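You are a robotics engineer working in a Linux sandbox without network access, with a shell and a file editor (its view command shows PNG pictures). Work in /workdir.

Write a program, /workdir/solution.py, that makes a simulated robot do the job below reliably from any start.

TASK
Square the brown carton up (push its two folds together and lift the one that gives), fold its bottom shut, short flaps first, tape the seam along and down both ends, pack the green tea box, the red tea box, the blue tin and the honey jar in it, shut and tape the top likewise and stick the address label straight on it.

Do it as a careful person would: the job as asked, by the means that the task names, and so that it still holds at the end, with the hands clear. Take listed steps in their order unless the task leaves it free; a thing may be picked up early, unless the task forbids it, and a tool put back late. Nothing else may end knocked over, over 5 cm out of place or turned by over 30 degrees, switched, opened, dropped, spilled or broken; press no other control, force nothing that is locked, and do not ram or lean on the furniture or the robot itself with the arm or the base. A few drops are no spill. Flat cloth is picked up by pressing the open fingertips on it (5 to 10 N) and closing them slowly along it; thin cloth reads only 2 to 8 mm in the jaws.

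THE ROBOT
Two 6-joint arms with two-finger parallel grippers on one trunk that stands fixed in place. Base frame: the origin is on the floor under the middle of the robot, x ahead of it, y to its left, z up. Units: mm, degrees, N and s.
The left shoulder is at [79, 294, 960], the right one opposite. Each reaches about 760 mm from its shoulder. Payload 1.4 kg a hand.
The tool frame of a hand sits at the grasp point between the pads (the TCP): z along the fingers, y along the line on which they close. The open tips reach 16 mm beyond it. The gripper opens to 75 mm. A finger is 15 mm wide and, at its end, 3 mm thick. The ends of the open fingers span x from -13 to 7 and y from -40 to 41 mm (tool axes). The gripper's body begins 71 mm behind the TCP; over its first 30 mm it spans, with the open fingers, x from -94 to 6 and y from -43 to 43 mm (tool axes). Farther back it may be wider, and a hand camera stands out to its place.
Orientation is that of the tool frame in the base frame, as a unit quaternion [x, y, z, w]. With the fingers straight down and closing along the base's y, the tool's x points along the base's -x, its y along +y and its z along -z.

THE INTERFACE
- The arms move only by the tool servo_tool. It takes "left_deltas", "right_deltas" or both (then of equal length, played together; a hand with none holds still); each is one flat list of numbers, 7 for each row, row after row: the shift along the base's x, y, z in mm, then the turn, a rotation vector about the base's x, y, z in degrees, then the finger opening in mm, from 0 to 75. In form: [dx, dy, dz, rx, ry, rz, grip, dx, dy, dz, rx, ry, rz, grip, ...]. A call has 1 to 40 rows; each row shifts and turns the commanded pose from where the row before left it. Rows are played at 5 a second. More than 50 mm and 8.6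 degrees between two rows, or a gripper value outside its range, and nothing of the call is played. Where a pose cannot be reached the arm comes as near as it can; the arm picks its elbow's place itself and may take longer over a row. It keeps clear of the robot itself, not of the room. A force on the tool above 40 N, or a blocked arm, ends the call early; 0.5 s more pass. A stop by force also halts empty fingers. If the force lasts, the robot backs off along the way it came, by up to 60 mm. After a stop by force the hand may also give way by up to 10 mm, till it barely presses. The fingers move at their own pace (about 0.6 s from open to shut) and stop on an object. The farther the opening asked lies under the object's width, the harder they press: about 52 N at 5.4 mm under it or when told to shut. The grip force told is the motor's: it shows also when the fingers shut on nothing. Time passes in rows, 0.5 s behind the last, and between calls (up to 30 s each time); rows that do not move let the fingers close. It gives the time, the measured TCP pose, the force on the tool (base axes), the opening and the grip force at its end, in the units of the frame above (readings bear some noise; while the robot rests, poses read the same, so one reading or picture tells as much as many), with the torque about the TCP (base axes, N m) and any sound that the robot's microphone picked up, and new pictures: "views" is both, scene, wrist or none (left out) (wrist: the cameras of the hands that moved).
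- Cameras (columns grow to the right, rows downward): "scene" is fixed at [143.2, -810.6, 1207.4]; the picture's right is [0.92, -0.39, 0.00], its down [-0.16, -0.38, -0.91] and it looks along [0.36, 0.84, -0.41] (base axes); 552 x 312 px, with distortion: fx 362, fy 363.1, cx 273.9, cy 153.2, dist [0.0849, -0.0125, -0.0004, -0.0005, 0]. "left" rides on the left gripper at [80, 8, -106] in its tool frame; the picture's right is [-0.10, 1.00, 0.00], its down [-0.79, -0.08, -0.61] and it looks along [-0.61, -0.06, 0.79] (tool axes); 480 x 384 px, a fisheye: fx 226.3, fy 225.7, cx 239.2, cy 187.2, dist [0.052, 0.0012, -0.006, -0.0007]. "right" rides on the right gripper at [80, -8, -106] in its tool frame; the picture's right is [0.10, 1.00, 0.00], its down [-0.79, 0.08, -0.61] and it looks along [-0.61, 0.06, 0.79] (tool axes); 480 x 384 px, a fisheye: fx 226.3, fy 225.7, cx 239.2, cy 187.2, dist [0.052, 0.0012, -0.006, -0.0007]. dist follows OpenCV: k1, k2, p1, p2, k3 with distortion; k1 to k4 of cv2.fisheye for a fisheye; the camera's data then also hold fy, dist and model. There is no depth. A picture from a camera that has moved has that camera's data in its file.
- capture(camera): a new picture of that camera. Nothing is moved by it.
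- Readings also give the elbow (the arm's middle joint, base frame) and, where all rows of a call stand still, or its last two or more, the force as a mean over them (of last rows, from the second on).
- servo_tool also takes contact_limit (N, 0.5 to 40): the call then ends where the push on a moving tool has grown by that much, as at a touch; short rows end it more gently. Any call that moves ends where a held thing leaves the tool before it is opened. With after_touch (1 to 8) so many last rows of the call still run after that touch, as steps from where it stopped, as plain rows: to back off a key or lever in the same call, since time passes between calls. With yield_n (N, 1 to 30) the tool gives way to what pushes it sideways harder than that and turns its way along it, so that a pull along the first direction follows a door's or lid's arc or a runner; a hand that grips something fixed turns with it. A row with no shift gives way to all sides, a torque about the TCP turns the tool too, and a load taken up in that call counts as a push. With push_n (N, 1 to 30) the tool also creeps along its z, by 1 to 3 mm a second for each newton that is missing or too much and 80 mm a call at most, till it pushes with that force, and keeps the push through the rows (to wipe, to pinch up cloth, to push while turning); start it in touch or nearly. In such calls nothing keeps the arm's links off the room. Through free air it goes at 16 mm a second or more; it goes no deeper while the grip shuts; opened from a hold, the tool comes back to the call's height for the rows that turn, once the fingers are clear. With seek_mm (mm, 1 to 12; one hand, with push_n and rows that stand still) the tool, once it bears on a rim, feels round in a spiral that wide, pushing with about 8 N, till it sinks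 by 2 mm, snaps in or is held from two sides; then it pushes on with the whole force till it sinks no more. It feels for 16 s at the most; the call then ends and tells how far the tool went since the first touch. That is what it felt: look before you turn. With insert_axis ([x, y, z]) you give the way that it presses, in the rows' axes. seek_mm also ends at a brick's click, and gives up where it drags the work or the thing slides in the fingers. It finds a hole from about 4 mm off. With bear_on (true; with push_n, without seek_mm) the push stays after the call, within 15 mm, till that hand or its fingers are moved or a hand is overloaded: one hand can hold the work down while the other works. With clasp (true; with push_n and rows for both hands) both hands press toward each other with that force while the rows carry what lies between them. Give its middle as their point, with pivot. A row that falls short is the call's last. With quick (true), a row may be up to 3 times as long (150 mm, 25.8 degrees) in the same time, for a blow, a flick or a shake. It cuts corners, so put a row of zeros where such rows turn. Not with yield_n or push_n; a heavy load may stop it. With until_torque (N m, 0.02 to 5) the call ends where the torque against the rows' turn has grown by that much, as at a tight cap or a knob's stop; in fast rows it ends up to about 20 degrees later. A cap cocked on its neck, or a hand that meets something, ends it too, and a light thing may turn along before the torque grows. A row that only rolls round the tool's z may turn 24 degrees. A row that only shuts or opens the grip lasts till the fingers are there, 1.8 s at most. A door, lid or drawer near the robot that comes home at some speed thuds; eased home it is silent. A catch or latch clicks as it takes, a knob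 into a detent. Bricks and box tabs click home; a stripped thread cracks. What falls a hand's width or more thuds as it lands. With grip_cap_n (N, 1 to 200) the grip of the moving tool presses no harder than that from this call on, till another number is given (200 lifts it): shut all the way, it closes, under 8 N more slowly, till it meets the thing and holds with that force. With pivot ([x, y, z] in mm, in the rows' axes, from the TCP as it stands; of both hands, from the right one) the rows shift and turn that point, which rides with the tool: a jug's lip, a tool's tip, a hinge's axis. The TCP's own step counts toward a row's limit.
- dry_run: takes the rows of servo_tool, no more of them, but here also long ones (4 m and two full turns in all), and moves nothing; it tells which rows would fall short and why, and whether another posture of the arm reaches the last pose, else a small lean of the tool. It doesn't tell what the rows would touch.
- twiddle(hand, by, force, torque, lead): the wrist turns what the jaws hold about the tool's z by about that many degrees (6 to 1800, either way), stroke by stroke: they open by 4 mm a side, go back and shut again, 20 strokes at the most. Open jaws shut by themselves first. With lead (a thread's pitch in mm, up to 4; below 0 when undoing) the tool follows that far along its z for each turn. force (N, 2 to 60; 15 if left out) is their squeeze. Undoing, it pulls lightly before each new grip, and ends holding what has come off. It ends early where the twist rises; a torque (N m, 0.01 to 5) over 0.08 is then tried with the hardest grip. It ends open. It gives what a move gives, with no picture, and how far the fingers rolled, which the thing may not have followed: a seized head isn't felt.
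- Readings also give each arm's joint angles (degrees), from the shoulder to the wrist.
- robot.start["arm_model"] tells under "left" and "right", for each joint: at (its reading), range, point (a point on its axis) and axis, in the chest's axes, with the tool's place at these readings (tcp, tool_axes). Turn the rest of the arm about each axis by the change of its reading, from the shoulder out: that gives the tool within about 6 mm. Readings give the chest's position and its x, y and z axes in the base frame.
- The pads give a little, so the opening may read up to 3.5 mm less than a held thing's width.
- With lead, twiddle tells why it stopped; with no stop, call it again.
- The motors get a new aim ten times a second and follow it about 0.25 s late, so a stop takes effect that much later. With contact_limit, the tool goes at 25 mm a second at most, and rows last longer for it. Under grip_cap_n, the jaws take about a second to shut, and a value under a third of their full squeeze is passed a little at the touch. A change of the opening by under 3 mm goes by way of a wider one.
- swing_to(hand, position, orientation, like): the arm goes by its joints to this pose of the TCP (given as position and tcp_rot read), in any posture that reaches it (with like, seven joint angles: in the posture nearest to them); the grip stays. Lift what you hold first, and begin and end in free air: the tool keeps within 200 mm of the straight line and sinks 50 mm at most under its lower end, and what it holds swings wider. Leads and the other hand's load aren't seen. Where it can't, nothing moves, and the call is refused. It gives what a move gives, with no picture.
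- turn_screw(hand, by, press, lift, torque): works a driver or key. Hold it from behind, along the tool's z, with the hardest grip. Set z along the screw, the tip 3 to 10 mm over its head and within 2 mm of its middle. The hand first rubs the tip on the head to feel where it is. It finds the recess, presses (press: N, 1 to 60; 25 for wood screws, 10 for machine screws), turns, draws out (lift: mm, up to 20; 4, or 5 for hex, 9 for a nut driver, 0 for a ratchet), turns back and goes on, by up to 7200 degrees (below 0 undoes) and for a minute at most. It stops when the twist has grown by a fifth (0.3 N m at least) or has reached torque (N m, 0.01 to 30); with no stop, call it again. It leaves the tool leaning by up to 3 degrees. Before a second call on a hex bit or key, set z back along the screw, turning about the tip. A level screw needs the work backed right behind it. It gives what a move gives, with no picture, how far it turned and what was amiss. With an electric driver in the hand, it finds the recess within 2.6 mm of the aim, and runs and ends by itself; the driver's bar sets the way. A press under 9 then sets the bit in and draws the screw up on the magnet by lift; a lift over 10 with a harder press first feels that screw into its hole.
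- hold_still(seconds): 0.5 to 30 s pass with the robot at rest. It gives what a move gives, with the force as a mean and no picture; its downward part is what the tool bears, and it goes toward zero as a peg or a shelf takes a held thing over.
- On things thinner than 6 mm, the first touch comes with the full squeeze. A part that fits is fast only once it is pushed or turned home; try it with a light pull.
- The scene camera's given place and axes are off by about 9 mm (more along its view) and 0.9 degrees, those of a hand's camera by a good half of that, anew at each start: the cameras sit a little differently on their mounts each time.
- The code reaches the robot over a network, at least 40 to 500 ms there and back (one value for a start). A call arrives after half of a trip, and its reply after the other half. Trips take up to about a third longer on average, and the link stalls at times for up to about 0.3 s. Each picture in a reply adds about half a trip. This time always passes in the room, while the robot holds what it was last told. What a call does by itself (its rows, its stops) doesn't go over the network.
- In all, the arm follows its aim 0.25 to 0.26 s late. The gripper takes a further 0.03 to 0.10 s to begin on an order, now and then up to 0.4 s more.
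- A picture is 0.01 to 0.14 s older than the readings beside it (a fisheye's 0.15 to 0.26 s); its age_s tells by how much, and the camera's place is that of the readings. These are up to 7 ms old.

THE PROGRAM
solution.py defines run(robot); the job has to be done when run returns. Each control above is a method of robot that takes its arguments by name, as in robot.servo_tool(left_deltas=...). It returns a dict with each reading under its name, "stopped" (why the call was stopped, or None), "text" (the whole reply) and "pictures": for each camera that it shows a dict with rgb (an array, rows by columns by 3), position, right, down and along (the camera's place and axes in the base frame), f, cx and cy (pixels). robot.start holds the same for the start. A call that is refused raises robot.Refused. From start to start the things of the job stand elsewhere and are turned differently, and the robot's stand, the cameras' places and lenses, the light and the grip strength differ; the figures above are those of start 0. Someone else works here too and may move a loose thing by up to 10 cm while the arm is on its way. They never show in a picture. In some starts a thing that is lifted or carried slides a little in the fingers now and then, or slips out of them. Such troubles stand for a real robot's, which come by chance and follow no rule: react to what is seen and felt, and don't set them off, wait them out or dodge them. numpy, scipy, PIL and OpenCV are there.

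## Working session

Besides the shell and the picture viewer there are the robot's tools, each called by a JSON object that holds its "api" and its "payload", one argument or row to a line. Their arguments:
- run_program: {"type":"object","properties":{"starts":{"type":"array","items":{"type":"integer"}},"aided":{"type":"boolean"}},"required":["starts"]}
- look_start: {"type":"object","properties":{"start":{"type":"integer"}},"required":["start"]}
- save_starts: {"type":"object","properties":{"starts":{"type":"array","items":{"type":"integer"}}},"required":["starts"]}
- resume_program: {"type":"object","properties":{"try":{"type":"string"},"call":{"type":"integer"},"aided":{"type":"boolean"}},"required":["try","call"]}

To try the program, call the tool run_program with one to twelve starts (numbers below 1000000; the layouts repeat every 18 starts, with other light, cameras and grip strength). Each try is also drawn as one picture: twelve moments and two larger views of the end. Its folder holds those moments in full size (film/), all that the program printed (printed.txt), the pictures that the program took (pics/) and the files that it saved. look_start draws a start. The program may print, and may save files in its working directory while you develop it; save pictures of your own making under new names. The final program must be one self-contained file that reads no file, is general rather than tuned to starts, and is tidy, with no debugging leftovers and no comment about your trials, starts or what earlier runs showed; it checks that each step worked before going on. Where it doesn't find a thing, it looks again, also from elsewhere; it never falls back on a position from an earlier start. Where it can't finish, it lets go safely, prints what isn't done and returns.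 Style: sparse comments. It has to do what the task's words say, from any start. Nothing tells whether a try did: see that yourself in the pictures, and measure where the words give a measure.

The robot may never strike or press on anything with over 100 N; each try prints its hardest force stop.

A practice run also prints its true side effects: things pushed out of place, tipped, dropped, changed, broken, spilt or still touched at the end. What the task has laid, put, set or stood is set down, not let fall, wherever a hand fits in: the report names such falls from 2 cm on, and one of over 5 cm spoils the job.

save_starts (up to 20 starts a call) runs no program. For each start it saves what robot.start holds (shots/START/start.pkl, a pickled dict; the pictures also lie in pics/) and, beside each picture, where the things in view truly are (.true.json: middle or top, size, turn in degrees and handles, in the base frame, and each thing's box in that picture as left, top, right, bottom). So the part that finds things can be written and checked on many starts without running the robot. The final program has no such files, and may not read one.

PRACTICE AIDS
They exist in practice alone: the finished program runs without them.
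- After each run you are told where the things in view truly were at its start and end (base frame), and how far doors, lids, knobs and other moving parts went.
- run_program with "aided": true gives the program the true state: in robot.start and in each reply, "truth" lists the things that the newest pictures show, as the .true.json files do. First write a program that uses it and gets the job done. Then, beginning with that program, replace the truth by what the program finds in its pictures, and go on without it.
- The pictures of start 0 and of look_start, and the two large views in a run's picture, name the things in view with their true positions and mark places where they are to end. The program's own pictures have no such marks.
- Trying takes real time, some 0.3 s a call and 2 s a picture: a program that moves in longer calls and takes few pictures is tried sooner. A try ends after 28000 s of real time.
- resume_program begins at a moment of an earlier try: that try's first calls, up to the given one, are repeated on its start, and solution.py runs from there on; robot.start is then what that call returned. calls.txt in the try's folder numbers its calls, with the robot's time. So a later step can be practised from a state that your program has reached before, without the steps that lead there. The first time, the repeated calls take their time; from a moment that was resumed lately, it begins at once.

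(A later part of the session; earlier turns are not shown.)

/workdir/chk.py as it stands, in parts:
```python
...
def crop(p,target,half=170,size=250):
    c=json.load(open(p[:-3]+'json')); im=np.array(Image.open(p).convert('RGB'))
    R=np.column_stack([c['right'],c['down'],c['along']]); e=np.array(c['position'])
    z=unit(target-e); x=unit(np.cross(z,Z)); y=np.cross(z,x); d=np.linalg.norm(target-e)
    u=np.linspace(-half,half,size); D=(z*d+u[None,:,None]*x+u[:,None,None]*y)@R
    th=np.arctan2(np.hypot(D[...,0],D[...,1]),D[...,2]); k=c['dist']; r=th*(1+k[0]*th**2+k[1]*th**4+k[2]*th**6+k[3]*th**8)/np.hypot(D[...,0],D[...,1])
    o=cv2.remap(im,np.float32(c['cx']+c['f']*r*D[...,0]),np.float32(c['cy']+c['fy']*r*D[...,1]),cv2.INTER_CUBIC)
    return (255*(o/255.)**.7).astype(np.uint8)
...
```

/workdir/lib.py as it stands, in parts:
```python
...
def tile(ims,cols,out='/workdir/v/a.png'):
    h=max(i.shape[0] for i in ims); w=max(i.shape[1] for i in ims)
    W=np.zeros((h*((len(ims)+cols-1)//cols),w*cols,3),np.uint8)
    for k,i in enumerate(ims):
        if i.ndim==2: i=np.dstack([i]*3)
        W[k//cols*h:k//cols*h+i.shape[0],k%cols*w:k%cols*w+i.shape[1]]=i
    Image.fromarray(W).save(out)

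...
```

View /workdir/v/a2.png

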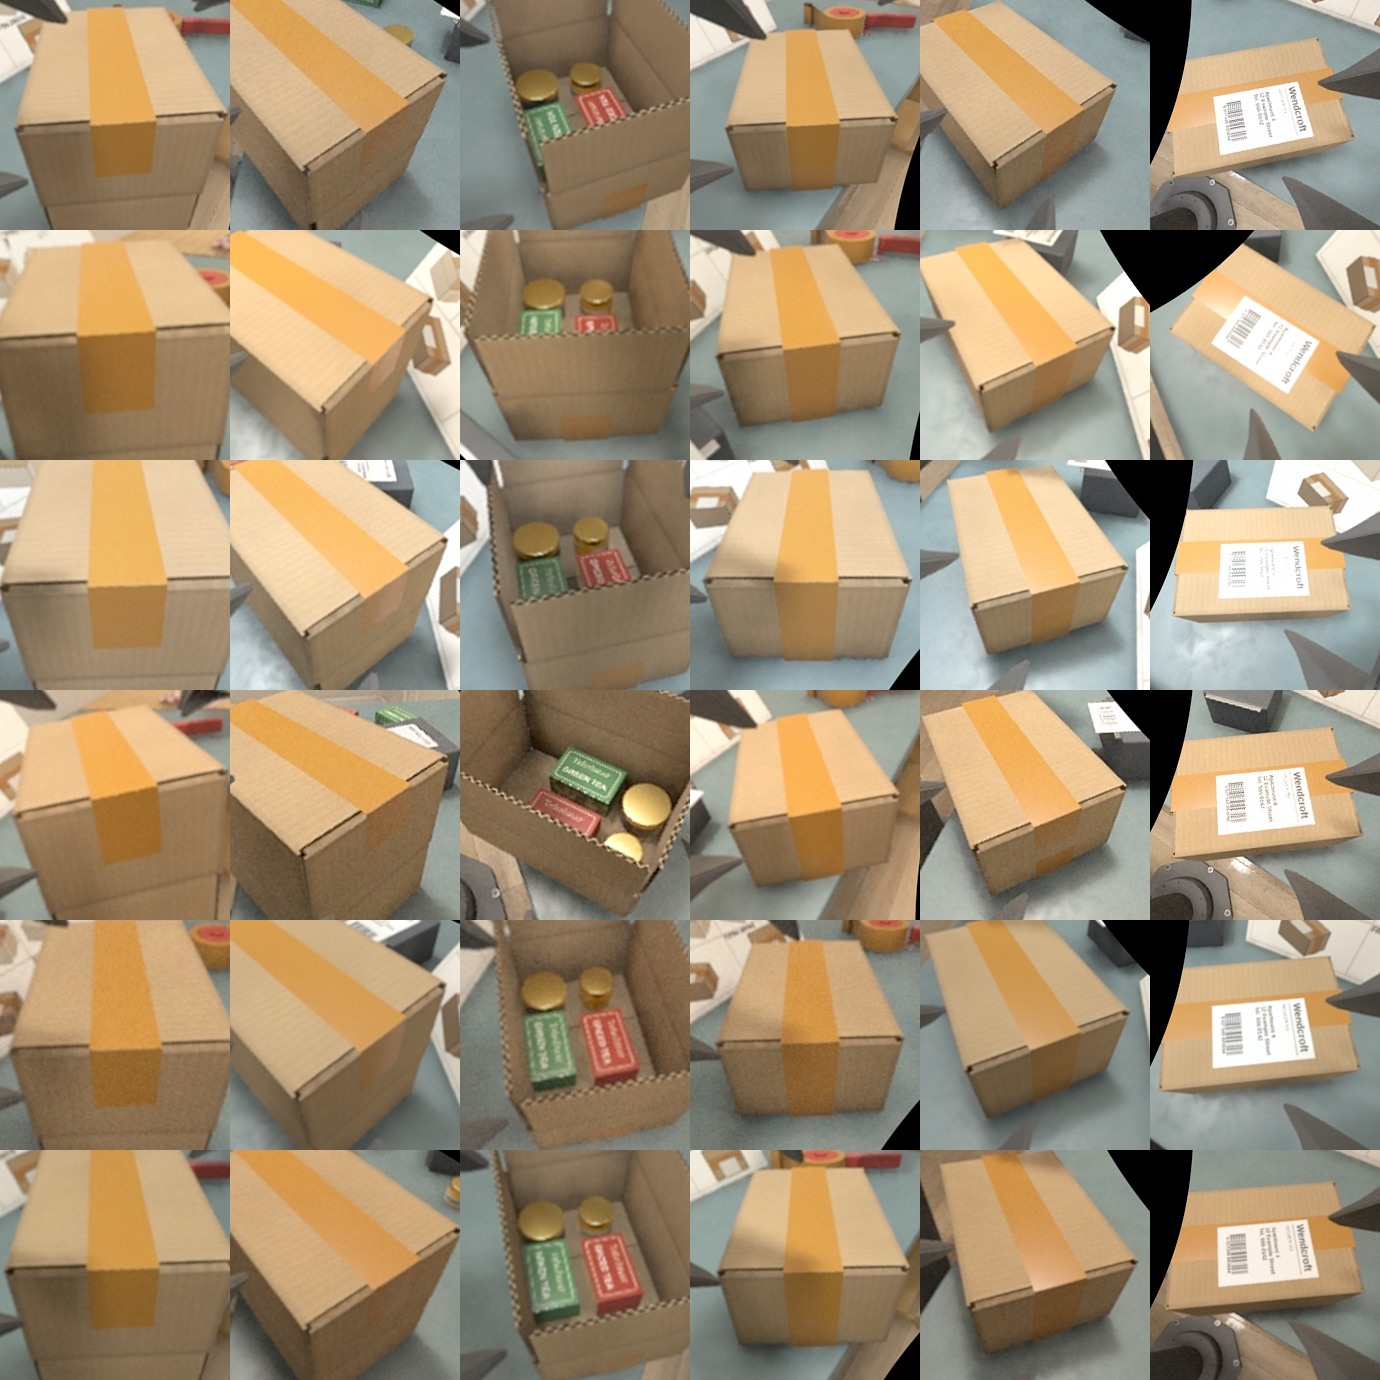

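```bash
cd /workdir && python3 chk.py 83 236 237 239 240 241 && cp v/a.png v/a1.png; for s in 238 246 247; do echo $s $(ls runs/083_start$s/pics | grep png | sed 's/_\(.\).*/\1/' | sort -n | awk '$1+0>260' | tr '\n' ' '); done
```

```text
236 [331, 495, 677, 716]
237 [325, 517, 703, 744]
239 [352, 550, 751, 791]
240 [342, 496, 684, 725]
241 [325, 506, 668, 707]
238 296l 298r 300r 302r 316r 325r 384r 386l 388r 390r 393r 395r 407r 409r 411l 414r 416r 418l 432r 434l 449l 451r 456r 458r 460r 463r 483r 485l 490l 511r 531r 533l 538r 555r 558l 564l 587r 607r 609l 623l 626r 668r 670l 711r 713l 727l 729r 744l 746r 768l 770r 773r 775r 787r 789l 804r 815r 876l 878r 880r 882l 885l 887l 895l 914r 916r 918r 920l 922r 924r
246 261r 269r 323l 325r 327r 329l 344r 346l 361l 363r 370r 389r 392l 396r 414r 416l 421r 440r 442l 448r 468r 470l 512r 514l 541r 543l 579l 581r 603l 605r 607r 609r 623r 625l 640r 650r 703l 705r 707l 709r 712l 714l 722l 741r 743r 745r 747l 749r 751r
247 264r 275r 330l 332r 334r 337l 351r 354l 368l 371r 375l 398r 418r 420l 424l 447r 468r 470l 475r 494r 496l 502l 525r 542r 544l 546r 549r 551l 553r 556l 558l 560l 564r 585r 587l 626r 628l 666l 668r 690l 692r 694r 696r 711r 720r 774l 776r 778l 780r 783l 786l 794l 814r 816r 818r 820l 822r 824r
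```

View /workdir/v/a1.png

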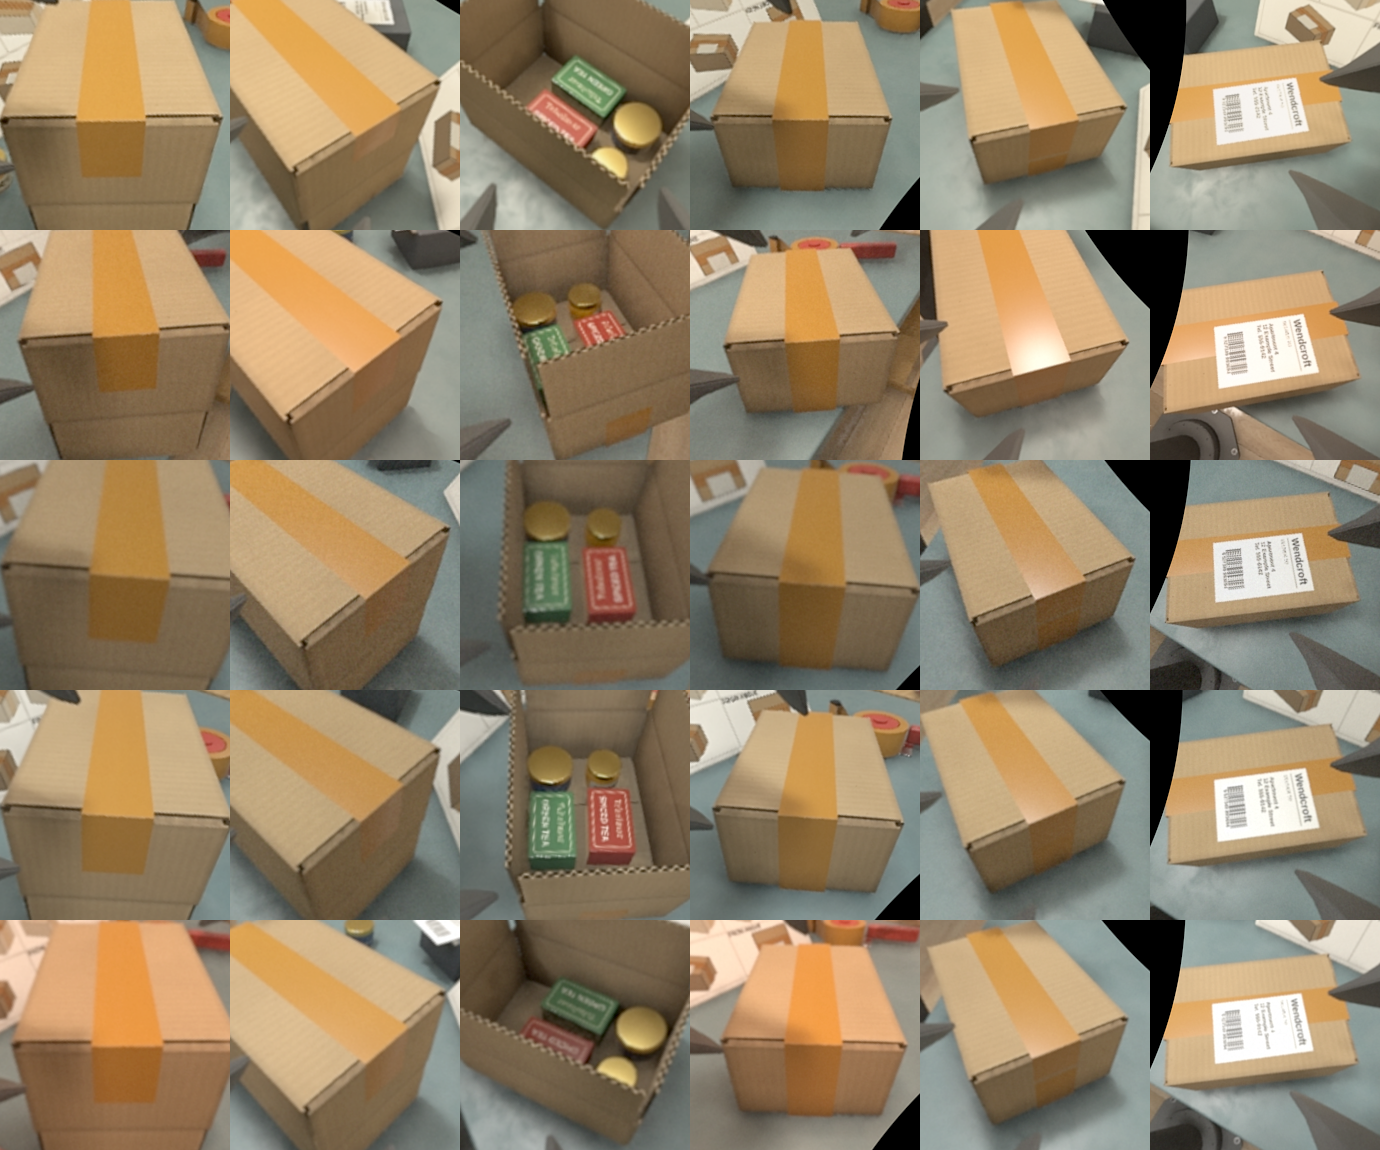

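```bash
cd /workdir; cat > t.py <<'E'
from lib import *
def im(s,n): return (255*(np.array(Image.open(glob.glob('runs/083_start%d/pics/%d_*.png'%(s,n))[0]).convert('RGB').crop((0,0,480,300)).resize((352,220),Image.BICUBIC))/255.)**.75).astype(np.uint8)
tile([im(238,n) for n in (388,390,411,414,607,876,878,916)]+[im(246,n) for n in (470,512,514,541)]+[im(247,n) for n in (525,542,544,551,553,556,560,564)],4)
E
python3 t.py
```

```text
(no output)
```

View /workdir/v/a.png

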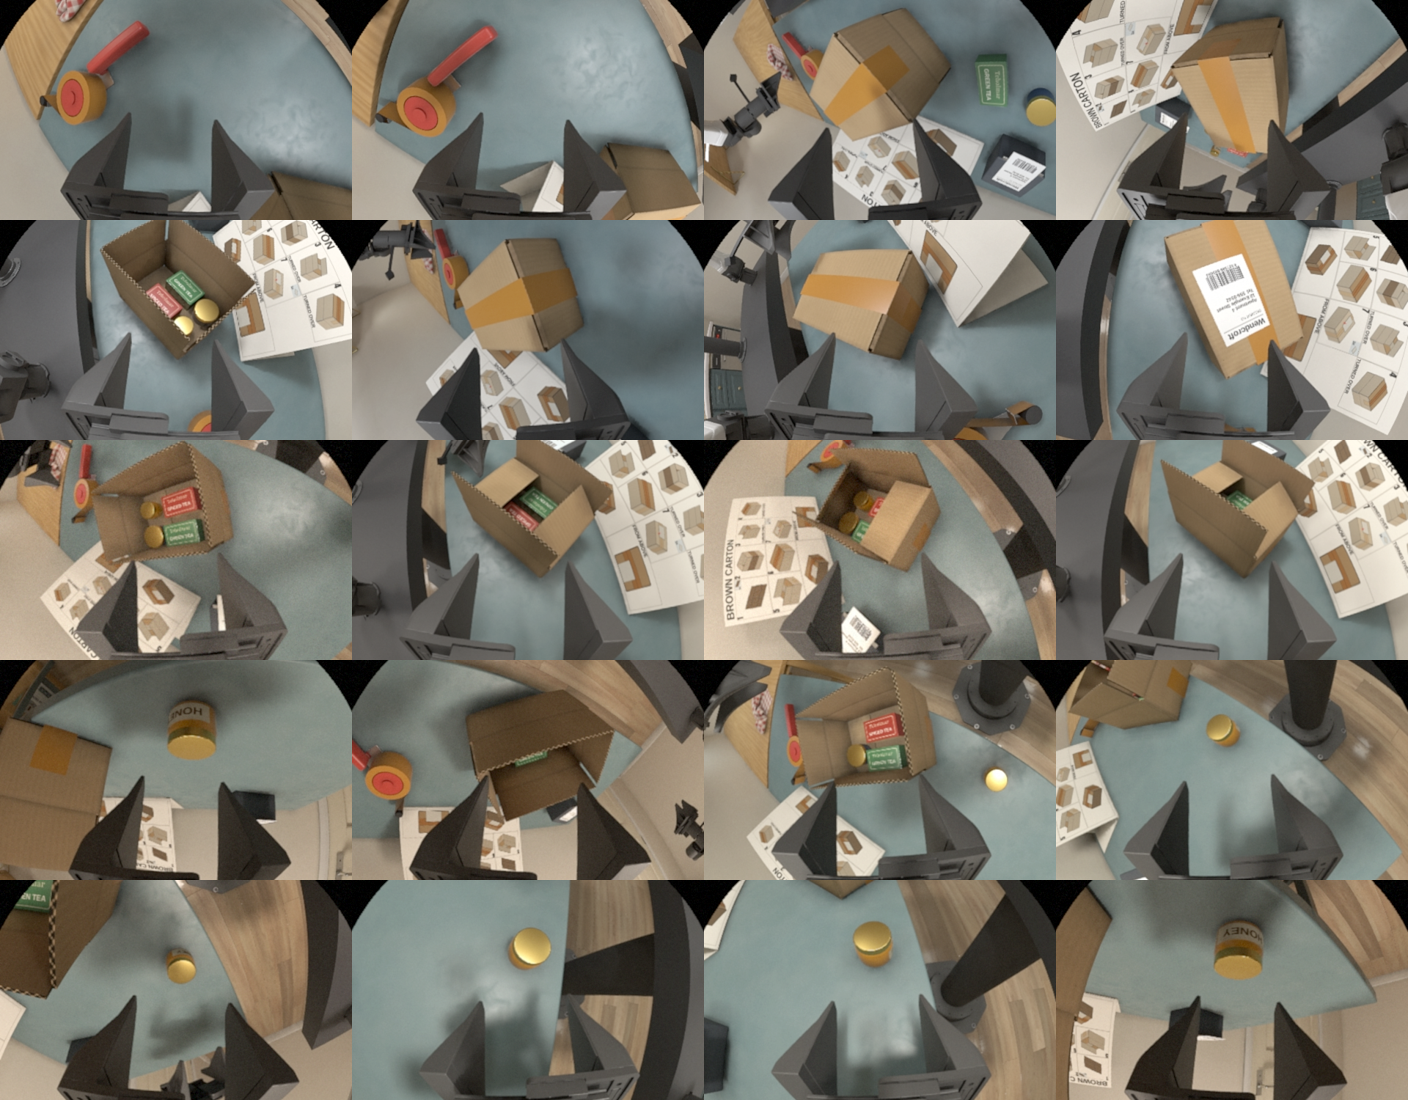

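```bash
cd /workdir && cmp solution.py runs/083_start247/solution.py && python3 -m py_compile solution.py && echo "solution.py is the tested one"
```

```text
solution.py is the tested one
```

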